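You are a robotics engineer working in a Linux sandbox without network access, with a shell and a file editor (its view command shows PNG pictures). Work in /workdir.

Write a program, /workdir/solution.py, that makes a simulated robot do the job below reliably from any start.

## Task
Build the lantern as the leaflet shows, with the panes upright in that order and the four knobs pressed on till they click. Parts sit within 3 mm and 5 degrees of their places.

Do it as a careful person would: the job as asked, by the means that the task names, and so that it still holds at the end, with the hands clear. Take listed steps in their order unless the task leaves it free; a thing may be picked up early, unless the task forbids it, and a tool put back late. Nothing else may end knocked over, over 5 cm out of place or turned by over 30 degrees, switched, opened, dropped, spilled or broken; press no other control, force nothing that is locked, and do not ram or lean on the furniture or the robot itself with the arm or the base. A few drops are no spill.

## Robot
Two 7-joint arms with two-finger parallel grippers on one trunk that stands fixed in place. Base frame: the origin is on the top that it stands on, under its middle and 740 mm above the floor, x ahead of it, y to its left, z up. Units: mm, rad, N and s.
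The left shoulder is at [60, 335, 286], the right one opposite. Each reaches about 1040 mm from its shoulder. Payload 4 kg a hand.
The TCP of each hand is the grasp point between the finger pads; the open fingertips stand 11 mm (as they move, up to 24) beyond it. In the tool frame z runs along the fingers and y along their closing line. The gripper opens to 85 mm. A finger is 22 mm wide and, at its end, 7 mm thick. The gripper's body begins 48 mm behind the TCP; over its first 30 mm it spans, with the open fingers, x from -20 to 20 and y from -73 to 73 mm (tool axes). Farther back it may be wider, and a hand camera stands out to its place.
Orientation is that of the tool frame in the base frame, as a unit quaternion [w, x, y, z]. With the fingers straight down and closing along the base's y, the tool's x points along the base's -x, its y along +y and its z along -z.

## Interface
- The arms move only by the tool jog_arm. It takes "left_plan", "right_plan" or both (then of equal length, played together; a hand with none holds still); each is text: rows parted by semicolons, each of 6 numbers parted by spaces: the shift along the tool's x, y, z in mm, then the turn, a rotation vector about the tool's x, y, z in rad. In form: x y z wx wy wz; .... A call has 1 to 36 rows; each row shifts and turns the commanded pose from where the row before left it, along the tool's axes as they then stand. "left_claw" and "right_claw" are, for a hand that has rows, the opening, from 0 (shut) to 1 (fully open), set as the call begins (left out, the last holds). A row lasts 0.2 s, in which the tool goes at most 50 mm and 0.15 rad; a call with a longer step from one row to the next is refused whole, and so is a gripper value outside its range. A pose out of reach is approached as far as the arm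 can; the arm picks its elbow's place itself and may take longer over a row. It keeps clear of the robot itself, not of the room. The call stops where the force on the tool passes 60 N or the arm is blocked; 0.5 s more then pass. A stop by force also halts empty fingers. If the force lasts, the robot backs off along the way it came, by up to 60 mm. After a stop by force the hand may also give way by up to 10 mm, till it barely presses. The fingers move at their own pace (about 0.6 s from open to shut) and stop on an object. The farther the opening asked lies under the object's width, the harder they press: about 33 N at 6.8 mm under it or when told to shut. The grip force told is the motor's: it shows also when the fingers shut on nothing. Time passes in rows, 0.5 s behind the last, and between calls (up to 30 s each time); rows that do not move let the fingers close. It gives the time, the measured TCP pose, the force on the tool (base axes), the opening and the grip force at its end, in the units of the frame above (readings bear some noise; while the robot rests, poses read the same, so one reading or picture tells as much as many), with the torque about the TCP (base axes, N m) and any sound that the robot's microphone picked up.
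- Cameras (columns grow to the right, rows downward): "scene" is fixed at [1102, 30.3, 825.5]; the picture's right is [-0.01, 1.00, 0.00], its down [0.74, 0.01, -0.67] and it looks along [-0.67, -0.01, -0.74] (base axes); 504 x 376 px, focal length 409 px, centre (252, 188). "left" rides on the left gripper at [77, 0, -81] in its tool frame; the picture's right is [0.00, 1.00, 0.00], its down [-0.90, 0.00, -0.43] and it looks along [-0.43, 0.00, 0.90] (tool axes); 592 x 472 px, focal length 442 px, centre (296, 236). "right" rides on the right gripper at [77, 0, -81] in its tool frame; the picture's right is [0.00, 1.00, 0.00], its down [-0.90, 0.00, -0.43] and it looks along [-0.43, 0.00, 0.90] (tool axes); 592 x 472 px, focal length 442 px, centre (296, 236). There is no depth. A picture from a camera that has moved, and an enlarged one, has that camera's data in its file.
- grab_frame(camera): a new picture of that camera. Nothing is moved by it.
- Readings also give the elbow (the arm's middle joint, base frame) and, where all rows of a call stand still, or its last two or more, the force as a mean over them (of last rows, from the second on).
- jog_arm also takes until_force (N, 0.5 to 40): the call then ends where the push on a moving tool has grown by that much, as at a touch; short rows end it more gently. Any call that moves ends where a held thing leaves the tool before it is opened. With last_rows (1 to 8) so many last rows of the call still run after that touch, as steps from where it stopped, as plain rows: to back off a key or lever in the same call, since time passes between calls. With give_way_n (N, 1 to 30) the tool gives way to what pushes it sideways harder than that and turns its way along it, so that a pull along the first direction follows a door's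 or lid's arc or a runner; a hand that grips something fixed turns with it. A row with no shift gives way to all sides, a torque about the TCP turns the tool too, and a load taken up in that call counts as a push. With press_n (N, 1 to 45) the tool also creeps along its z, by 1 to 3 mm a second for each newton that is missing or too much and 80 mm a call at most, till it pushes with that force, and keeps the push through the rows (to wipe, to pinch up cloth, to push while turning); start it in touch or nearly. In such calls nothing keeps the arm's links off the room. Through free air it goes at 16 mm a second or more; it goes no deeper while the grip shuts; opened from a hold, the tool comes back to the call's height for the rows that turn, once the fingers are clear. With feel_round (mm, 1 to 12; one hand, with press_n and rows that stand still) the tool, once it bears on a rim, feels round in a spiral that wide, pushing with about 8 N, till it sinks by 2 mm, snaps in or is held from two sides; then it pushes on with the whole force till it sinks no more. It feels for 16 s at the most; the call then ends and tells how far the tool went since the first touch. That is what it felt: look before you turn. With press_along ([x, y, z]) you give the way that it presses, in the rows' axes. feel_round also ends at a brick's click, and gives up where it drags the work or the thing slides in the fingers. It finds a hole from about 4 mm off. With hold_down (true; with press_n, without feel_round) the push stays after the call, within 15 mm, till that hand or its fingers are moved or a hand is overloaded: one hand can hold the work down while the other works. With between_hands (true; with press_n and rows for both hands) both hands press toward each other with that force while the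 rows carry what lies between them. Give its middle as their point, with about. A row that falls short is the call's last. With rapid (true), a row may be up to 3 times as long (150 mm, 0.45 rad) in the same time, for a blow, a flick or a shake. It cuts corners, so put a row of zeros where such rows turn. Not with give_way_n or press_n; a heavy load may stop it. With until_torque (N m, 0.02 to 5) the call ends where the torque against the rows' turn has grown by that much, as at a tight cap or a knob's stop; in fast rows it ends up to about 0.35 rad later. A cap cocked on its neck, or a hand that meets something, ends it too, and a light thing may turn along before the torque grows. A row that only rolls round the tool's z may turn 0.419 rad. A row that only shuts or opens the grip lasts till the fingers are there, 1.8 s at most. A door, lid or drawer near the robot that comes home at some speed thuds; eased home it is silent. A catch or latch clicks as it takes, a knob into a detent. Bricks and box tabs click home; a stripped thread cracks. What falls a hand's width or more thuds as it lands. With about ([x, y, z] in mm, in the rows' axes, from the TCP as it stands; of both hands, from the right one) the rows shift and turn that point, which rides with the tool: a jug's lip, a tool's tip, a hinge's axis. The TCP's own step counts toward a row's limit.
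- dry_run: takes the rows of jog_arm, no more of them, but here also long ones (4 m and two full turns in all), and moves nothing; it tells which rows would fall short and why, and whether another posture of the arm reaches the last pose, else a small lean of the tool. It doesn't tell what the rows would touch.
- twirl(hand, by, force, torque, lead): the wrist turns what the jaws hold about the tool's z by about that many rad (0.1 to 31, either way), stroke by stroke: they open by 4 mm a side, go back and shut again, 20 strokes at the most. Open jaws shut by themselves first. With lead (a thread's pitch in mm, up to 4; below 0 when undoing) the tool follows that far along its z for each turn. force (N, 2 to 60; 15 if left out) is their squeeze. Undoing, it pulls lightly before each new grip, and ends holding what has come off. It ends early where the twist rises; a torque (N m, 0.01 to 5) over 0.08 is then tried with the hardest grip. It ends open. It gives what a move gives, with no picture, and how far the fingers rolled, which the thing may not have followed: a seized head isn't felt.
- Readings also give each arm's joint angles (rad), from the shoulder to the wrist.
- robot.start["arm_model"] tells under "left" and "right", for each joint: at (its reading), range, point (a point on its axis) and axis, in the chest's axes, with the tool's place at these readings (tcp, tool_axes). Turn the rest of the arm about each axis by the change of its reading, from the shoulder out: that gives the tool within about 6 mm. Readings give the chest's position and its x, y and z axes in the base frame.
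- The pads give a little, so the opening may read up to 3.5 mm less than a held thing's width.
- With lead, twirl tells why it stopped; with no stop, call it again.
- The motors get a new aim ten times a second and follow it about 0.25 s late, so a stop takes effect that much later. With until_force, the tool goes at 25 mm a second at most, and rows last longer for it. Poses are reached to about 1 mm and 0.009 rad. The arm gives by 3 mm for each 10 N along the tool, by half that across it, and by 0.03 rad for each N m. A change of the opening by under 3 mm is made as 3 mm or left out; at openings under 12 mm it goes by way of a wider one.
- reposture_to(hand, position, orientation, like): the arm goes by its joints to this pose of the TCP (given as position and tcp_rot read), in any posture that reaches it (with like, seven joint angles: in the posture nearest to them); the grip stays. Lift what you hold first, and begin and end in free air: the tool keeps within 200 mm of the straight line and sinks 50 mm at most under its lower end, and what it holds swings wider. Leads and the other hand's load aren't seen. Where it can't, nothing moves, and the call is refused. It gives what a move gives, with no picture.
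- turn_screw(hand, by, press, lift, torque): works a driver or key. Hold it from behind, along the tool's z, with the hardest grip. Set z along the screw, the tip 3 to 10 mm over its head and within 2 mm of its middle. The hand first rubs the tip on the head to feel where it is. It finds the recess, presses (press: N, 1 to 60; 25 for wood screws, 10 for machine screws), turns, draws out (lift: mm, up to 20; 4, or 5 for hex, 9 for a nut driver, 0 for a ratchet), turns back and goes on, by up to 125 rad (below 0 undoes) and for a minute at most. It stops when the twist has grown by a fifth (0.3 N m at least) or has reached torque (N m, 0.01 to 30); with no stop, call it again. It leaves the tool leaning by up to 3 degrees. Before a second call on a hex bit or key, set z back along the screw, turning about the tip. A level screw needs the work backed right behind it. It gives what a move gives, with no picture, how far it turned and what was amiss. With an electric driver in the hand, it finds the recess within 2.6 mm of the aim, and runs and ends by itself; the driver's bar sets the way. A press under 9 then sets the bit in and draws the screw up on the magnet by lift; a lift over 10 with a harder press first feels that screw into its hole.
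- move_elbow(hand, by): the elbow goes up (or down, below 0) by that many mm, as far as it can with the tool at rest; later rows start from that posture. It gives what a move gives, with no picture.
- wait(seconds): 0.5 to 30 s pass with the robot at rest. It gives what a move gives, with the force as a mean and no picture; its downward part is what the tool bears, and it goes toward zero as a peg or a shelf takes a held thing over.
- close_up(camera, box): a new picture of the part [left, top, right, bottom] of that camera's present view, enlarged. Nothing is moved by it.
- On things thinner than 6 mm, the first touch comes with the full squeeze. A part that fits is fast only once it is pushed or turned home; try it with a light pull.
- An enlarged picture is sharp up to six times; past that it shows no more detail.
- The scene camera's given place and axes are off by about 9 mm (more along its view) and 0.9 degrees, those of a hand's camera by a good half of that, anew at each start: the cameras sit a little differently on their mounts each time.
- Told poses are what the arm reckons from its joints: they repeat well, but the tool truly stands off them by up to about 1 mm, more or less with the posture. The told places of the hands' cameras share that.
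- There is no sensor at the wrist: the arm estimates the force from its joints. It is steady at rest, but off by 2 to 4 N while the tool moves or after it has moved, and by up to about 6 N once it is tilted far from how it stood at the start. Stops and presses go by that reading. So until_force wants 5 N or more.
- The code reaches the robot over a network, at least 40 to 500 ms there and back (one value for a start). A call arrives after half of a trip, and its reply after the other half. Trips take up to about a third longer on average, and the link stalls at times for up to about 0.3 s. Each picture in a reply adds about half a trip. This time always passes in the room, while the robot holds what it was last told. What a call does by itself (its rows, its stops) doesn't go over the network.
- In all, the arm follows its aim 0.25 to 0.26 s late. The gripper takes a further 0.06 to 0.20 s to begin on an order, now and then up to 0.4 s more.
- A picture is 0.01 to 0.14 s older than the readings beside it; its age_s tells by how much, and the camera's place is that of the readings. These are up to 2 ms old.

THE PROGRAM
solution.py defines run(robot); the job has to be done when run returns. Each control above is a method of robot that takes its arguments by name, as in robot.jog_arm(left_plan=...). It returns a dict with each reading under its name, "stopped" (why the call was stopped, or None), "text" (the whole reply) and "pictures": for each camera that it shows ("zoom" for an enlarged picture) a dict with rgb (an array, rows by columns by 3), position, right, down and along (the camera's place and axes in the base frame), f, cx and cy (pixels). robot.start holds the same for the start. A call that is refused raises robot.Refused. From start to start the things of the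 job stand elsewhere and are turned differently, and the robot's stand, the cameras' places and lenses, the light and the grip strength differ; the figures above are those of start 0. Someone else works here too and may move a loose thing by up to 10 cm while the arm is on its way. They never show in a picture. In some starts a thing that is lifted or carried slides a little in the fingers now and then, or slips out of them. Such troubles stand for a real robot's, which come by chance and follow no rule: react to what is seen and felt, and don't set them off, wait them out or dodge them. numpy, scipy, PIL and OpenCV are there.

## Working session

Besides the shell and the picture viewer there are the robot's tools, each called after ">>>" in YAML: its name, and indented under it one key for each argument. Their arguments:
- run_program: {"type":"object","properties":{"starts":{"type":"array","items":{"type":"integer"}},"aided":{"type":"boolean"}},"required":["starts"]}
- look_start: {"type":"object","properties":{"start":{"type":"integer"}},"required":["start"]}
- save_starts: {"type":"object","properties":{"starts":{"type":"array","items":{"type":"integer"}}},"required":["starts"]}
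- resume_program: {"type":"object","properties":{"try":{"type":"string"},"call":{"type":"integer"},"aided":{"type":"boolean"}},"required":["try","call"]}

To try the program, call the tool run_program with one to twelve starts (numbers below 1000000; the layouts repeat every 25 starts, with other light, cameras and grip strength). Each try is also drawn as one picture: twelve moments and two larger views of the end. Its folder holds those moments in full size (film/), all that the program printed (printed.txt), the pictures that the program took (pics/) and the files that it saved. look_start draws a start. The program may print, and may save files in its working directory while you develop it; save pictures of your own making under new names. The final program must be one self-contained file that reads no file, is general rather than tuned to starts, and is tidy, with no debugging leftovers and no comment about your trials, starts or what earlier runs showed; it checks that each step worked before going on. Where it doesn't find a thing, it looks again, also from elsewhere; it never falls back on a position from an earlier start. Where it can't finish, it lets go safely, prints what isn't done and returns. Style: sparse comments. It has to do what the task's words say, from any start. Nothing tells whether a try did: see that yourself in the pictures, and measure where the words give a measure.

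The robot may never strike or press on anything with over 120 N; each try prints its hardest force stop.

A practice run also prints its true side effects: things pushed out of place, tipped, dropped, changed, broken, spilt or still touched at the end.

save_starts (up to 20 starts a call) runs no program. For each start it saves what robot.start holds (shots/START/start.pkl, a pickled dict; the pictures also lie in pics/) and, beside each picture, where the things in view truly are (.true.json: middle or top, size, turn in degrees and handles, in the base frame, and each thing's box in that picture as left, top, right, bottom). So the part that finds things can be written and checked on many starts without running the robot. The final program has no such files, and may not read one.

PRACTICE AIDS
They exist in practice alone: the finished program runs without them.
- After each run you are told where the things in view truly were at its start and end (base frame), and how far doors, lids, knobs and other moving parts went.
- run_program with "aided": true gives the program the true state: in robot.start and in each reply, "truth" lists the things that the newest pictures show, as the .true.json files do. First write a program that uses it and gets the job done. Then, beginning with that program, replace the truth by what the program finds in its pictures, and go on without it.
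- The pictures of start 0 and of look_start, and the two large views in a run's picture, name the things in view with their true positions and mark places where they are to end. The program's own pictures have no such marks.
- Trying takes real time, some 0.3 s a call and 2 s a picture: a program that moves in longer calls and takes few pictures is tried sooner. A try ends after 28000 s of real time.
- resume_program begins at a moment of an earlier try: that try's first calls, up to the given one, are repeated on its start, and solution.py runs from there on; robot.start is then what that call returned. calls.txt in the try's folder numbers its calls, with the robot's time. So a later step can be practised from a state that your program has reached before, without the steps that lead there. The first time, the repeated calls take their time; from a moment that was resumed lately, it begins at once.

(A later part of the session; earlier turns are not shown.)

```bash
cd /workdir && cat src/e_bench.py src/f_plan.py
```

```text
# ---------------------------------------------------------------- finding things

def rests(shape):
    """The ways in which a loose part may lie on the mat or on a board."""
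    turns = [turn(X * lean * DEG) for lean in ((0,) if shape is FRAME else (0, 0, 45, 90, 90, 140))]
    return [Pose(Z * (floor - (shape.hull @ R[2]).min()), R) for R in turns for floor in (0, 9, 16)]


def look_alikes(shape):
    """The poses, in its own frame, for which a part is easily mistaken."""
    if shape is POST:
        turns = [q.R @ turn(X * flip) for q in QUARTERS for flip in (0, np.pi)]
    elif shape is KNOB:
        turns = [swing(Z, np.array(axis)) for axis in itertools.product((0, 1, -1), repeat=3) if any(axis)]
    elif shape.name == 'lantern':
        turns = [q.R for q in QUARTERS]
    else:
        turns = [np.eye(3)] + [turn(X * np.pi)] * (shape is TEALIGHT)
    core = Z * shape.inside[:, 2].mean()
    return [Pose(core - R @ core, R) for R in turns]


def headroom(thing, others):
    """How far the thing floats over what could bear it, or below 0 how far it is sunk in; a tenon doesn't count."""
    hull = thing.shape.hull
    return gaps(thing.pose @ hull[hull[:, 2] >= 0], others).min()


def likeliest(guesses, views, others):
    """Fits each guess to the views, the better ones again. Gives the best and the share of its edges that match."""
    def improve(guess, scale):
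        twists, reach = (loose(2, 220 / guess.shape.radius), 5) if guess.shape in STEPS else (level(5, 2, 1), 12)
        share = fit([guess], views, twists * scale, reach * scale, others)
        unborne = np.clip(abs(headroom(guess, others)) - 3, 0, 8)
        grooves = grooved(guess, views, others) if guess.shape is POST else 0
        return share + 0.5 * filled(guess, views, others) + grooves - 0.03 * unborne, share, guess

    if not guesses:
        return None, 0.0
    for scale, keep in ((1, 8), (0.7, 4), (0.45, 2), (0.3, 1)):
        results = sorted((improve(guess, scale) for guess in guesses), key=lambda result: -result[0])[:keep]
        guesses = [guess for _, _, guess in results]
    return guesses[0], results[0][1]


def identify(guesses, views, others):
    """As likeliest, but it also tries the poses that look like the best one."""
    best, share = likeliest(guesses, views, others)
    for _ in range(3):
        rivals = [Thing(best.shape, best.pose @ change) for change in look_alikes(best.shape)]
        for rival in rivals * (best.shape in (KNOB, TEALIGHT)):
            rival.pose = rival.pose.shifted(-Z * np.clip(headroom(rival, others), -10, 10))
        before = share
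        best, share = likeliest([best] + rivals, views, others)
        if 0.6 < share < before + 0.04:
            break
    return best, share


class Bench:
    """What is known of the table, and the looking that keeps it true."""

    def __init__(self, robot):
        self.arms = [Arm(robot, 'right'), Arm(robot, 'left')]
        self.scene = Camera(robot, 'scene')
        self.things, self.built, self.boards = [], [], []
        self.unknown = 280.0  # how high things may stand that have not been found yet

    def trunk(self):
        return [rod(47, 0, 340, *arm.chain.foot[:2]) for arm in self.arms] + [rod(55, 0, 120), rod(36, 0, 700)]

    def others(self, *things):
        return solids_of([t for t in self.things if t not in things])

    def obstacles(self, *things):
        idle = [s for arm in self.arms if arm is not self.arm for s in arm.solids()]
        roof = [box((0, -700, -1), (1200, 700, self.unknown))]
        return self.others(self.arm.load, *things) + self.trunk() + idle + roof

    def overview(self, points=None, border=15.0):
        view = self.scene.shoot(points, border)
        view.blockers = [s for arm in self.arms for s in arm.solids()]
        return view

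    def home(self, arm):
        return arm.chain.from_polar([450, 0.5 * np.sign(arm.chain.foot[1]), 400, 0, 0, 0])

    def rise(self, arm):
        high = arm.chain.polar(arm.tool)
        high[0], high[2] = min(high[0], 520), 400
        arm.glide(arm.aim.shifted(Z * 30), 30, 0)
        arm.glide(arm.chain.from_polar(high), 40, 0)

    def unfold(self):
        for arm in self.arms:
            self.rise(arm)
        for arm in self.arms[::-1]:
            arm.reposture(self.home(arm))

    def straighten(self, tolerance):
        """Where the joints have wandered from the plain posture, goes home and takes that again. Tells whether it did."""
        arm = self.arm
        if abs(arm.joints - arm.chain.sketch(arm.tool)[2])[:6].max() < tolerance:
            return False
        if not arm.travel(self.home(arm), self.obstacles()):
            self.rise(arm)
        arm.reposture(self.home(arm))
        return True

    def travel(self, goal, width=None):
        def arrives():
            return self.arm.travel(goal, self.obstacles(), width)

        return arrives() or (self.straighten(0.6) and arrives())

    def go(self, goal, width=None):
        if not self.travel(goal, width):
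            raise Trouble(f'the {self.arm.name} arm found no free way')

    def use(self, arm):
        if arm is not self.arm:
            self.go(self.home(self.arm))
            self.arm = arm
        if not arm.calibrated:
            self.calibrate()

    def turn_to(self, point):
        """Takes the right arm, unless the point is far from it and much nearer to the left one."""
        right, left = (norm(flat(point) - arm.chain.foot) for arm in self.arms)
        self.use(self.arms[int(right > max(left, 700) + 90)])

    def vantage(self, point, distance, spin=0, lean=0, aside=0.0):
        """The tool's pose from which its camera sees the point, a little aside of the picture's middle."""
        R = turn(Z * bearing(point - self.arm.chain.foot)) @ turn(Y * lean * DEG) @ turn(Z * spin * DEG) @ HAND_DOWN
        return Pose(point - R @ (LENS @ (distance * unit(np.array([aside, -0.12, 1])))), R)

    def can_stand(self, tool):
        solids = self.obstacles()
        return clearance(self.arm.bulk(FULL_OPEN), tool, solids) > 25 and self.arm.chain.reaches(tool, solids)

    def view_from(self, tools, points=None, border=25.0):
        """A picture from the first of the tool's poses that the arm can take, in a list; else an empty list."""
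        for tool in itertools.islice(filter(self.can_stand, tools), 5):
            if self.travel(tool, None if self.arm.load else FULL_OPEN):
                return [self.arm.look(points, border)]
        return []

    def views_of(self, thing, count, border=25.0):
        """Pictures of the thing from different sides, with as little as possible in the way."""
        arm, views, centre = self.arm, [], thing.centre
        points = thing.pose @ thing.shape.inside[:30]
        near = [s for s in self.others(thing) + self.trunk() if s.distance(centre[None])[0] < 150]
        distance = 130 + 1.7 * (thing.shape.radius + border)
        choices = []
        for farther, *angles in itertools.product((1, 1.25, 1.6), (0, -50, 50, -100, 100, 180), (0, -20, 20, -40), (0, -0.36, 0.36)):
            tool = self.vantage(centre, distance * farther, *angles)
            sight = arm.sight(tool)
            covered = hidden(points, sight.pose.p, near + [s.at(tool) for s in finger_solids(FULL_OPEN)]).mean()
            edge_on = max(0, 1 - np.linalg.svd(np.cross(points - points.mean(0), unit(centre - sight.pose.p)))[1][1] / 50)
            unseen = covered + edge_on - sight.shows(thing.corners, 15).mean()
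            choices.append((3 * farther + 6 * unseen + 0.3 * arm.chain.effort(tool), tool))

        def cost(choice):
            own, tool = choice
            alike = sum(max(0, 1 - between(tool @ LENS.p - centre, v.pose.p - centre) / (38 * DEG)) for v in views)
            return own + 6 * alike + twist_between(tool, arm.aim) + norm(tool.p - arm.aim.p) / 1000

        for _ in range(count):
            views += self.view_from([tool for _, tool in sorted(choices, key=cost)], thing.corners, border)
        return views

    def vacant(self, points, *things):
        """Whether a thing not yet accounted for could have its middle at these points."""
        loose_things = self.others(*things, *self.boards) + self.trunk()
        return (gaps(points + Z * 0.1, loose_things, 5) > 1) & (points[:, 0] > -60) & (norm(points[:, :2], axis=1) < 1100)

    def inspect(self, thing, ways=None, border=25.0):
        """Looks closely where the thing is thought to be and settles its pose. Tells whether it is there."""
        shape, core, others = thing.shape, thing.pose @ thing.shape.inside.mean(0), self.others(thing)
        count = 1 if not self.arm.calibrated else 3 if shape in (KNOB, POST) else 2
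        self.views = views = self.views_of(thing, count, border)
        if not views:
            return False
        guesses = copies([thing]) + propose(shape, views, ways or rests(shape), keep=2, tumble=0 if ways else 1.5, allowed=lambda p: (
            norm(p - core, axis=1) < border + 0.5 * shape.radius) & self.vacant(p, thing))
        if self.arm.calibrated:
            best, share = identify(guesses, views, others)
        else:
            (best,), share = max((locate([guess], views[0], others) for guess in guesses), key=lambda result: result[1])
        if share < (0.52 if shape in (KNOB, BASE) else 0.4) or filled(best, views, others) < 0.35:
            return False
        if shape in (TEALIGHT, KNOB) and best.lean < 7 * DEG:
            displace([best], Pose(best.centre, swing(best.pose.z, Z)) @ Pose(-best.centre))
        thing.pose = best.pose if self.arm.calibrated else standing(flat(best.pose.p), bearing(best.pose.x))
        return True

    def glance(self, point):
        return self.view_from(self.vantage(point, far, 0, lean) for far in (480, 580, 400) for lean in (0, -20, -40))

    def glances(self, near):
        """Fresh pictures, first round the given places and then of the whole table."""
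        for point in near:
            yield self.views_of(Thing(KNOB, Pose(flat(point) + Z * 16)), 2, 160)
        yield [self.overview()]
        for reach, angle in ((200, 0), (200, 70), (450, 55), (450, 25), (450, -5), (750, 5), (750, 25), (750, 45)):
            yield self.glance(self.arm.chain.foot + reach * heading(-angle * DEG * np.sign(self.arm.chain.foot[1])))

    def sightings(self, shape, views, keep, ways=None):
        known = [s.grown(2) for s in self.others(*self.boards) + self.trunk()]
        return propose(shape, [v.without(known) for v in views], ways or rests(shape), self.vacant, keep)

    def find(self, shape, views=(), near=(), ways=None):
        """Finds a thing of this shape that is not accounted for yet."""
        for pictures in itertools.chain([list(views)], self.glances(near)):
            for thing in self.sightings(shape, pictures, 2, ways):
                if self.inspect(thing, ways, 40):
                    self.things.append(thing)
                    return thing
        raise Trouble(f'no {shape.name} was found')

    def relocate(self):
        """Finds the lantern again after it was moved."""
        base, unknown = self.built[0], self.unknown
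        shape = assembly('lantern', 'brown', copies(self.built, base.pose.inv()))
        self.things = [t for t in self.things if t not in self.built]
        self.unknown = max(unknown, shape.corners[:, 2].max())
        try:
            found = self.find(shape, [self.overview(base.corners, 150)], [base.centre], [Pose()])
            self.things.remove(found)
            displace(self.built, found.pose @ base.pose.inv())
        finally:
            self.things += self.built
            self.unknown = unknown

    def calibrate(self):
        """Measures the hand camera's mount on the lantern."""
        arm, base = self.arm, self.built[0]
        corners = np.vstack([t.corners for t in self.built])
        middle, close = flat(base.centre) + Z * corners[:, 2].mean(), 235 + corners[:, 2].max()
        views = []
        for spin, aside, farther in ((0, -0.36, 120), (0, 0.36, 120), (110, 0, 0), (40, -0.2, 0), (-40, 0.2, 0), (-110, 0, 0)):
            ways = itertools.product((0, -15, -30, -45), (0, 50, 100, 150))
            views += self.view_from((self.vantage(middle, close + farther + more, spin, lean, aside) for lean, more in ways), corners)
        for _ in range(2):
            misses = calibrate(arm.camera, self.built, views, self.others(*self.built))
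        if misses is None or len(misses) < 5 or misses.max() > 0.9:
            arm.camera.mount = Pose()
            self.relocate()
            raise Trouble(f'the {arm.name} camera could not be measured')
        arm.calibrated = True

    def add_rack(self, shape, picture):
        rack = self.find(shape, [picture], ways=[Pose()])
        rack.shape = POST_BOARD if shape is POST_RACK else PANE_BOARD
        self.boards.append(rack)
        return rack.pose

    def add_leaflet(self, views):
        """Finds the leaflet on its stand, which faces the work."""
        self.things = [t for t in self.things if t.shape is not LEAFLET]
        guesses = [likeliest([t], views, [])[0] for t in self.sightings(LEAFLET, views, 8, [LEAFLET_REST])
                   if flat(self.built[0].centre - t.centre) @ t.pose.z > 0 and filled(t, views) > 0.42]
        if not guesses:
            raise Trouble('no leaflet was found')
        self.things.append(max(guesses, key=lambda t: likeness(LEAFLET, t.pose, views) + filled(t, views)))
        return self.things[-1]

    def survey(self):
        self.things, self.built, self.boards, self.unknown = [], [], [], 280.0
        self.picture = picture = self.overview()
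        base = self.find(BASE, [picture], ways=[Pose()])
        self.built.append(base)
        align(picture, [base], 0, 1.2)
        leaflet = self.add_leaflet([picture])
        above = self.glance(leaflet.centre)
        self.add_leaflet([picture] + above)
        self.unknown = 125.0
        self.calibrate()
        align(picture, [base], 0, 0.6)
        self.add_leaflet([picture] + above)

        pose = self.add_rack(PANE_RACK, picture)
        orders = [[Thing(shape, pose @ slot) for shape, slot in zip(PANES, slots)] for slots in itertools.permutations(SLOTS)]
        self.things += max(orders, key=lambda panes: sum(filled(t, self.views) for t in panes))
        self.things += self.sightings(FRAME, self.views + [picture], 1)
        pose = self.add_rack(POST_RACK, picture)
        self.things += [Thing(POST, pose @ hole) for hole in HOLES]
        align(picture, self.things, 4, 0.2)
        self.things += self.sightings(TEALIGHT, self.views + [picture], 1)
        self.things += self.sightings(KNOB, self.views, 4)
        self.unknown = 0.0


# ---------------------------------------------------------------- planning a grasp

Grasp = namedtuple('Grasp', 'hand width exact')  # hand: the tool in the part's frame
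Choice = namedtuple('Choice', 'cost pose opening')


def symmetries(shape):
    return spins({TEALIGHT: 36, KNOB: 36, POST: 1, FRAME: 4}.get(shape, 2))


def pinches(sites, width, depths, most_tilt, exact=True):
    """Ways to close along the y of each (cost, site), with the fingertips so deep beyond it: costs and a batch of grasps."""
    tips = [(0.5 * rank + 0.12 * abs(aside), Pose((aside, 0, depth - fingertip(width))))
            for rank, depth in enumerate(depths) for aside in (0, -2.5, 2.5, -5, 5, -7, 7)]
    turns = [tilted(180 + tilt) for tilt in np.arange(-most_tilt, most_tilt + 1, 7.5)]
    costs, hands = priced([(cost + more, site @ tilt @ tip) for cost, site in sites for tilt in turns for more, tip in tips])
    return costs, Grasp(hands, width, exact)


def priced(options):
    return np.array([cost for cost, _ in options], float), stack([pose for _, pose in options])


@lru_cache
def grasps(shape):
    if shape is TEALIGHT:
        return [pinches([(0, Pose(Z * 11))], 37, (8, 5), 180)]
    if shape is KNOB:
        return [pinches([(0, Pose(Z * 13))], 19.4, (9, 6, 4), 180), pinches([(8, Pose(Z * 11))], 23, (7, 4), 60, False)]
    if shape is POST:
        sites = [(cost, Pose(Z * height) @ q) for cost, height in ((0, 84), (0.3, 60), (2, 35), (3, 12)) for q in QUARTERS]
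        return [pinches(sites, 16, (18, 10, 6, 3.5), 150)]
    if shape is FRAME:
        return [pinches([(0, Pose((0, 44, 5)) @ half) for half in spins(2)], 24, (3.3, 1.8, 0.2, -1.3), 45)]
    faces = [(0, Pose(Z * 88)), (3, Pose((27, 0, 88))), (3, Pose((-27, 0, 88)))]
    return [pinches(faces, 3, (20, 14, 8), 90), pinches([(6, Pose(Z * 55) @ QUARTERS[1])], 75, (1.5, 0, -1.5), 135)]


def room(tool, openings, solids):
    """The least gap round the fingers as they come to the pose, or 0 where the hand can't go."""
    poses = stack([tool, tool.shifted(-20 * tool.z), tool.shifted(-STANDOFF * tool.z), tool.shifted(30 * Z)])
    gap = clearance(dots(np.vstack([finger_points(width) for width in openings])), poses, solids).min()
    return gap if gap > 1.2 and clearance(np.vstack([hand_balls(width) for width in openings]), poses, solids).min() > 3 else 0


class Planner:
    """Chooses the arm, the grasp and the place for one part."""

    def __init__(self, part, solids, failures):
        self.part, self.failures = part, failures
        self.solids = solids  # for each arm, what it has to keep clear of

    def screen(self, arm, tools, width, bound=np.inf):
        """A lower limit to the cost of each pose of the tool; infinite where it is over the bound or plainly blocked."""
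        costs = arm.chain.effort(tools) + sum(6 * np.maximum(1 - apart(tools, failed) / 80, 0) for failed in self.failures)
        costs[costs >= bound] = np.inf
        tips = dots([(11 * x, (width / 2 + y) * side, fingertip(width + 7)) for x, side in CORNERS for y in (3.5, 10.5)])
        for balls in (tips, hand_balls(width + 7)[::-3]):
            left = np.isfinite(costs)
            costs[left] += np.where(clearance(balls, tools[left], self.solids[arm]) > 1.2, 0, np.inf)
        return costs

    def reaches(self, arm, tool):
        return all(arm.chain.reaches(tool.shifted(by), self.solids[arm]) for by in (0, -STANDOFF * tool.z, STANDOFF * Z))

    def cheapest(self, arm, grasp, costs, poses, bound=np.inf):
        """The cheapest of the part's poses in which the arm can hold it so, with room to open the fingers."""
        tools = poses @ grasp.hand
        costs = costs + self.screen(arm, tools, grasp.width, bound - costs)
        best = Choice(bound, None, None)
        for k, (extra, spare) in itertools.product(np.argsort(costs)[:40], ((0, 14), (1.5, 7))):
            opening = min(grasp.width + spare, FULL_OPEN)
            gap = costs[k] + extra < best.cost and room(tools[k], (grasp.width, opening), self.solids[arm])
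            cost = costs[k] + extra + 0.3 * max(0, 3 - gap)
            if gap and cost < best.cost and self.reaches(arm, tools[k]):
                best = Choice(cost, poses[k], opening)
        return best

    def options(self, arms, places_for):
        """Each arm and grasp that may do, with a lower limit to what taking and placing the part costs."""
        shape = self.part.shape
        for own, (hands, width, exact) in grasps(shape):
            picks = (self.part.pose if exact else Pose(self.part.centre - shape.centre)) @ stack(symmetries(shape))
            costs, places = places_for(exact)
            placing = (costs + lean_cost(hands.z @ places.R[:, 2].T)).min(1)
            unhindered = clearance(hand_balls(width)[::-2], Pose(Z * 999) @ hands, solids_of([Thing(shape, Pose(Z * 999))])) > 2
            for extra, arm in arms:
                taking = self.screen(arm, picks[None] @ hands[:, None], width).min(1)
                for k in np.flatnonzero(np.isfinite(taking + placing) & unhindered):
                    yield extra + own[k], taking[k], placing[k], arm, Grasp(hands[k], width, exact), picks, (costs, places)

    def grasp(self, arms, places_for):
        """Over the (cost, arm) choices, the best arm and grasp, the tool's pose and the opening to take the part with."""
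        best, bound = None, np.inf
        for own, taking, placing, arm, grasp, picks, places in sorted(self.options(arms, places_for), key=lambda o: sum(o[:3])):
            if own + taking + placing >= bound:
                break
            pick = self.cheapest(arm, grasp, 0, picks, bound - own - placing)
            place = pick.pose and self.cheapest(arm, grasp, *places, bound - own - pick.cost)
            if place and place.pose:
                best, bound = (arm, grasp, pick.pose @ grasp.hand, pick.opening), own + pick.cost + place.cost - 0.2
        if best is None:
            raise Trouble(f'the {self.part.shape.name} lies where no hand can take it')
        return best
```

```bash
cd /workdir && cat src/g_build.py
```

```text
# ---------------------------------------------------------------- building

SLACK = 2.0  # how far over its rest a part may be let go


def sink(shape):
    """How far the part goes down into or onto what holds it."""
    return {TEALIGHT: RECESS, POST: TENON, FRAME: PIN - BODY, KNOB: PIN - BODY - FRAME_THICK}.get(shape, BODY)


class Builder(Bench):
    def __init__(self, robot):
        super().__init__(robot)
        self.mishaps = (Trouble, robot.Refused)
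        self.grasp = None
        self.failures, self.last_seen, self.spots = [], [], []

    def mounted(self, shape, seat):
        """The part of the lantern that sits in this seat, or None."""
        return next((t for t in self.built if t.shape is shape and norm(t.pose.p - (self.built[0].pose @ seat).p) < 15), None)

    def seats(self, shape):
        """The poses in which a part of this shape would be where it belongs."""
        base = self.built[0].pose
        pins = [post and post.pose @ (Z * BODY) for post in (self.mounted(POST, seat) for seat in POST_SEATS)]
        if shape is TEALIGHT:
            seats = [base @ TEALIGHT_SEAT]
        elif shape is POST:
            seats = [base @ seat for seat in POST_SEATS if not self.mounted(POST, seat)]
        elif shape is FRAME:
            seats = [Pose(np.mean(pins, axis=0), base.R)]
        elif shape is KNOB:
            seats = [Pose(pin + Z * FRAME_THICK, base.R) for pin, seat in zip(pins, KNOB_SEATS) if not self.mounted(KNOB, seat)]
        else:
            first = [k for k, seat in enumerate(PANE_SEATS) if self.mounted(PANES[0], seat)]
            sides = [(k + PANES.index(shape)) % 4 for k in first or range(4)]
            seats = [standing((pins[k] + pins[k - 3]) / 2 - Z * BODY, bearing(pins[k - 3] - pins[k])) for k in sides]
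        return [seat @ same for seat in seats for same in symmetries(shape)]

    def sits(self, part):
        """Whether the part is in its seat; a knob need not be pressed home yet."""
        for seat in self.seats(part.shape):
            miss = part.centre - seat @ part.shape.centre
            twist = part.lean if part.shape in (TEALIGHT, KNOB) else twist_between(seat, part.pose)
            high, askew = (5.5, 10) if part.shape is KNOB else (2, 4.5)
            if norm(flat(miss)) < 2.2 and -2.5 < miss[2] < high and twist < askew * DEG:
                return True
        return False

    def free_spots(self):
        """Places on the mat with room round them, the roomiest first."""
        grid = np.array([(x, y, 0.0) for x in range(200, 900, 20) for y in range(-500, 600, 20)])
        patch = np.vstack([ring(radius, 0)[::4, :3] for radius in (10, 30, 55)])
        grid = grid[coverage(grid[:, None] + patch, 'mat', [self.picture]) > 0.9]
        space = np.min([s.distance(grid + Z * height) for s in self.others() + self.trunk() for height in (10, 150)], axis=0)
        away = norm(grid - self.built[0].centre, axis=1)
        spots = []
        for k in np.argsort(0.15 * away - np.minimum(space, 90)):
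            if space[k] > 45 and all(norm(grid[k] - spot) > 70 for spot in spots):
                spots.append(grid[k])
        return spots[:3]

    def stands(self, part):
        """The free places in the rack that the part came from, and that rack's board."""
        board, holders, turns = (self.boards[1], HOLES, QUARTERS) if part.shape is POST else (self.boards[0], SLOTS, spins(2))
        poses = [board.pose @ holder @ q for holder in holders for q in turns if part.shape in [POST] + PANES]
        return [pose for pose in poses if self.vacant(pose.p[None] + Z * 40, part)[0]], board

    def places(self, part, exact):
        """Where the part may be brought, with the costs: its seats, or stopovers that allow a better grasp."""
        shape = part.shape
        if shape is POST:
            rests = [(14, tilted(90) @ q) for q in QUARTERS]
        elif shape in PANES:
            rests = [(20, tilted(90) @ q) for q in QUARTERS[1::2]]
        else:
            leans = {TEALIGHT: {0: 5, 15: 6, 30: 8, 45: 11, 135: 24}, KNOB: {0: 5, 15: 9, 60: 15, 85: 13, 150: 24}}.get(shape, {0: 5})
            rests = [(cost, tilted(angle)) for lean, cost in leans.items() for angle in {lean, -lean} if exact or not lean]
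        options = [(cost + rank, Pose(spot - Z * (rest @ shape.hull)[:, 2].min() + Z * SLACK) @ yaw @ rest)
                   for cost, rest in rests for rank, spot in enumerate(self.spots) for yaw in spins(12)]
        options += [(8, pose) for pose in self.stands(part)[0] if apart(pose, part.pose) > 20]
        options += [(0, seat.shifted(Z * SLACK * (shape is KNOB))) for seat in self.seats(shape) if exact]
        return priced(options)

    def choose(self, shape):
        """A loose part of this shape, freshly seen."""
        def crowding(thing):
            return thing.lean - norm(flat(thing.centre) - self.arms[0].chain.foot) / 500

        for part in sorted((t for t in self.things if t.shape is shape and t not in self.built), key=crowding):
            self.turn_to(part.centre)
            if self.inspect(part):
                return part
            self.forget(part)
        return self.find(shape, near=self.last_seen[::-1][:2])

    def forget(self, part):
        self.things.remove(part)
        self.last_seen.append(part.centre)

    def planner(self, part):
        fixed = self.others(part) + self.trunk()
        solids = {arm: fixed + idle.solids(self.home(idle)) for arm, idle in zip(self.arms, self.arms[::-1])}
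        return Planner(part, solids, self.failures)

    def take(self, part):
        name, seen = part.shape.name, part.pose
        arms = [(0 if arm is self.arm else 2 if arm.calibrated else 5, arm) for arm in self.arms]
        arm, grasp, goal, opening = self.planner(part).grasp(arms, lambda exact: self.places(part, exact))
        self.failures.append(goal)
        self.use(arm)
        self.go(goal.shifted(-STANDOFF * goal.z), opening)
        if fit([part], [arm.look(part.corners)], level(1.2, 0.5), 3.5, self.others(part)) < 0.4:
            self.failures.pop()
            raise Trouble(f'the {name} is no longer where it was seen')
        goal = part.pose @ seen.inv() @ goal
        arm.glide(arm.aiming(goal.shifted(-(STANDOFF - 12) * goal.z)), 6)
        if not arm.allows([arm.aiming(goal)]) or (arm.glide(arm.aiming(goal), 4, until_force=8) and apart(arm.tool, goal) > 3):
            raise Trouble(f'the fingers did not get round the {name}')
        arm.close_on(grasp.width, gently=grasp.width > 30)
        if not arm.squeezing or not (-3.5 < arm.width - grasp.width < 2 if grasp.exact else arm.width > 15):
            arm.set_width(opening)
            raise Trouble(f'the fingers did not close well on the {name}')
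        slide = (goal.p - arm.tool.p) @ goal.R * (1, 0, 1)
        arm.hold(part, grasp.hand.inv().shifted(slide))
        self.grasp = grasp
        if arm.glide(arm.aim.shifted(Z * 30), 5, until_force=20):
            arm.release(opening)
            raise Trouble(f'the {name} is stuck')
        self.failures.pop()

    def watch(self, part, ground):
        """Views of the part and of what it goes into, from the hand and from the front."""
        arm, others = self.arm, self.others(*ground)
        points = np.vstack([part.centre, *(t.corners for t in ground or [part])])
        near = arm.look(points)
        if not ground:
            return [near]
        fit(ground, [near], level(2, 1, 0.1), 6, others)
        if fit(ground, [near], level(0.5, 0.3, 0.3), 1.5, others) < 0.4:
            self.back_off()
            if ground is self.built:
                self.relocate()
            raise Trouble(f'the {ground[0].shape.name} was not where it had been seen')
        far = self.overview(np.vstack([points, part.corners]), 6)
        return [near, far] if align(far, ground, 0, 0.1, others) else [near]

    def gauge(self, views):
        """Measures how the held part sits in the fingers."""
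        arm = self.arm
        part, axes, pivot = arm.load, arm.tool.R.T, arm.tool @ (Z * 12)
        firm = freedom(axes * [[0.7], [0.4], [0.7]], axes * 0.6 * DEG)
        results = []
        for doubt in (0, 1, 2.5):
            trial = copies([part])
            if doubt:
                fit(trial, views, firm * np.c_[[4 * doubt, 1, 5 * doubt, 1, 6 * doubt, 1]], 8 * doubt, self.others(part), pivot)
            fit(trial, views, firm, 2.5, self.others(part), pivot)
            results.append((fit(trial, views, firm / 2, 1.2, self.others(part), pivot) - 0.015 * doubt, trial[0].pose))
        share, pose = max(results, key=lambda result: result[0])
        if share < 0.35:
            raise Trouble(f'the {part.shape.name} is not seen in the fingers') if arm.squeezing else arm.loss()
        arm.hold(part, arm.tool.inv() @ pose)
        hand = arm.grip.inv()
        if apart(hand, self.grasp.hand) > 9:
            self.grasp = self.grasp._replace(hand=hand)
        return share

    def put(self, part):
        """Brings the held part to its seat if the grasp allows, else to a stopover."""
        arm, shape, grasp = self.arm, part.shape, self.grasp
        _, target, opening = self.planner(part).cheapest(arm, grasp, *self.places(part, grasp.exact))
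        if target is None:
            self.set_down()
            raise Trouble(f'there is no place for the {shape.name}')
        stands, board = self.stands(part)
        mounting, racking = (any(apart(target, pose) < SLACK + 1 for pose in poses) for poses in (self.seats(shape), stands))
        ground = self.built if mounting else [board] if racking else []
        depth = sink(shape) if mounting else 16 if ground else 0
        top = max([t.corners[:, 2].max() for t in ground], default=0)
        self.failures.append(target @ grasp.hand)
        self.go(target.shifted(Z * (top + 28 - (target @ shape.hull)[:, 2].min())) @ grasp.hand)
        goal = target @ grasp.hand
        if not arm.allows([goal, goal.shifted(-STANDOFF * goal.z)]):
            raise Trouble(f'the {arm.name} arm does not reach the place for the {shape.name}')
        misses = 0
        for _ in range(14):
            anchor = ground[0].pose if ground else Pose()
            views = self.watch(part, ground)
            if grasp.exact:
                self.gauge(views)
            if self.grasp is not grasp:
                raise Trouble(f'the {shape.name} has shifted in the fingers')
            if ground:
                target = ground[0].pose @ anchor.inv() @ target
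            if mounting:
                self.follow_posts(views)
                target = min(self.seats(shape), key=lambda seat: apart(seat, target))
            if self.line_up(part, target, depth) or not ground:
                if self.lower(part, target.shifted(flat(rng.normal(0, 0.1 * misses, 3))), depth):
                    break
                misses += 1
        else:
            raise Trouble(f'the {shape.name} does not go in')
        arm.release(opening)
        arm.glide(arm.aim.shifted(-STANDOFF * arm.aim.z), 10, 2)
        if mounting:
            views = self.watch(part, ground)
            fit([part], views, loose(0.8, 0.7), 3, self.others(part))
            return fit([part], views, loose(0.4, 0.5), 1.5, self.others(part)) > 0.4 and self.sits(part)
        return False

    def follow_posts(self, views):
        """Until the frame is on, the posts have a little play."""
        for post in (t for t in self.built if t.shape is POST and not self.mounted(FRAME, FRAME_SEAT)):
            trial = copies([post])
            twists = freedom([X * 0.3, Y * 0.3], np.diag([0.2, 0.2, 1]) * DEG)
            if fit(trial, views, twists, 1.5, self.others(post), post.pose.p) > 0.5:
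                post.pose = trial[0].pose

    def line_up(self, part, target, depth):
        """Brings the part just over its place. Tells whether it was nearly there already."""
        arm = self.arm
        over = target.shifted(Z * (depth + 5))
        twist = swing(part.pose.z, target.z) if part.shape in (TEALIGHT, KNOB) else target.R @ part.pose.R.T
        askew = norm(rotvec(twist)) > (0.5 if part.shape in PANES else 1.0) * DEG
        if not askew and norm(flat(over.p - part.pose.p)) < 1.5 and abs(over.p - part.pose.p)[2] < 3:
            return True
        goal = arm.aiming(Pose(over.p, twist @ part.pose.R if askew else part.pose.R) @ arm.grip.inv())
        above = goal.shifted(Z * max(arm.aim.p[2] - goal.p[2], 3))
        if arm.jog(arm.way(above, 4) + arm.way(goal, 4, above) + [goal] * 2, until_force=8):
            arm.glide(arm.aim.shifted(Z * 10), 4, 2)
        return False

    def lower(self, part, target, depth):
        """Lowers the part till it bears. If that is short of its place, lifts it again and gives False."""
        arm = self.arm
        goal = arm.aiming(arm.tool.shifted(target.p - part.pose.p))
        heights = np.r_[depth + 7, np.arange(depth + 7, depth - 5, -1.3), np.arange(depth - 5, 7, -9), np.arange(min(7, depth - 5), -4, -1)]
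        arm.jog([goal.shifted(Z * height) for height in heights if height > -3.5], until_force=7)
        short = part.pose.p[2] - target.p[2]
        if short < (6.5 if part.shape is KNOB or not depth else min(depth - 1.8, 4)):
            return True
        arm.glide(arm.aim.shifted(Z * (depth + 6 - min(short, depth))), 4, 2)
        return False

    def press(self, knob):
        """Presses a knob down its pin with the shut fingertips, till it clicks."""
        self.turn_to(knob.centre)
        arm = self.arm

        def touching(R, gap):
            return Pose(knob.pose @ (Z * KNOB_HEIGHT) - R @ Z * fingertip(0) + Z * gap, R)

        reach, angle = arm.chain.polar(knob.pose)[:2]
        turns = [arm.chain.from_polar([reach, angle, 0, 0, -lean * DEG, 0]).R for lean in (0, 10, 20, 30)]
        R = next((R for R in turns if self.can_stand(touching(R, 30))), turns[-1])
        self.go(touching(R, 30), 0)
        self.watch(knob, self.built)
        if not arm.glide(arm.aiming(touching(R, -12)), 2.5, until_force=7):
            raise Trouble('a knob was not felt on its pin')
        for force in (25, 35, 45):
            arm.jog([arm.aim] * 6, press_n=force, press_along=(-Z @ arm.tool.R).tolist())
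            if self.all_clicked():
                break
        arm.glide(arm.aim.shifted(Z * 50), 10, 2)
        knob.pose = standing(flat(knob.pose.p) + Z * (self.built[0].pose @ KNOB_SEATS[0]).p[2])
        trial = copies([knob])
        share = fit(trial, self.watch(knob, self.built), loose(1, 1), 3, self.others(knob))
        if not self.all_clicked() and (share < 0.5 or trial[0].centre[2] > knob.centre[2] + 1):
            raise Trouble('a knob does not click')

    def all_clicked(self):
        return sum(arm.clicks for arm in self.arms) >= sum(t.shape is KNOB for t in self.built)

    def set_down(self):
        """Lays what the hand holds on a free spot of the mat, however it is held."""
        arm = self.arm
        for spot in self.spots:
            reach, angle = arm.chain.polar(Pose(spot))[:2]
            tool = arm.chain.from_polar([reach, angle, 170, 0, 0, 0])
            if self.can_stand(tool) and arm.travel(tool, self.obstacles()):
                break
        arm.glide(arm.aim.shifted(Z * (20 - arm.aim.p[2])), 5, 0, until_force=7)
        arm.release(arm.width + 15)

    def back_off(self):
        arm = self.arm
        if arm.dropped:
            self.forget(arm.dropped)
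            arm.dropped = None
        way = Z if arm.load else -arm.tool.z
        for _ in range(5):
            if clearance(arm.bulk(), arm.tool, self.others(arm.load)) > 15:
                break
            if arm.glide(arm.aim.shifted(way * 30), 5, until_force=20):
                break

    def persist(self, step, tries):
        for _ in range(tries):
            try:
                self.back_off()
                return step()
            except self.mishaps as mishap:
                why = str(mishap)
        raise Trouble(why)

    def mount(self, shape):
        def attempt():
            self.spots = self.free_spots()
            part = self.arm.load
            if part is None:
                self.straighten(1.4)
                part = self.choose(shape)
                if self.sits(part):
                    return part
                self.take(part)
            if not self.put(part):
                raise Trouble(f'the {shape.name} does not sit in its place')
            return part

        self.failures, self.last_seen = [], []
        self.built.append(self.persist(attempt, 14))

    def build(self):
        for shape in STEPS[len(self.built) - 1:]:
            self.mount(shape)
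            for knob in [t for t in self.built[::-1] if t.shape is KNOB]:
                if not self.all_clicked():
                    self.persist(lambda: self.press(knob), 3)

    def leave(self):
        if self.arm.load:
            self.set_down()
            self.back_off()
        self.go(self.home(self.arm))


def run(robot):
    builder = Builder(robot)
    try:
        builder.unfold()
        builder.persist(builder.survey, 4)
        builder.build()
        print('The lantern is built.')
    except builder.mishaps as mishap:
        left = [shape.name for shape in STEPS[max(len(builder.built) - 1, 0):]]
        print(f'Not done: {mishap}. Still to be mounted: {", ".join(left) or "nothing"}.')
    try:
        builder.persist(builder.leave, 3)
    except Trouble as trouble:
        print(f'The arm was not parked: {trouble}.')
```

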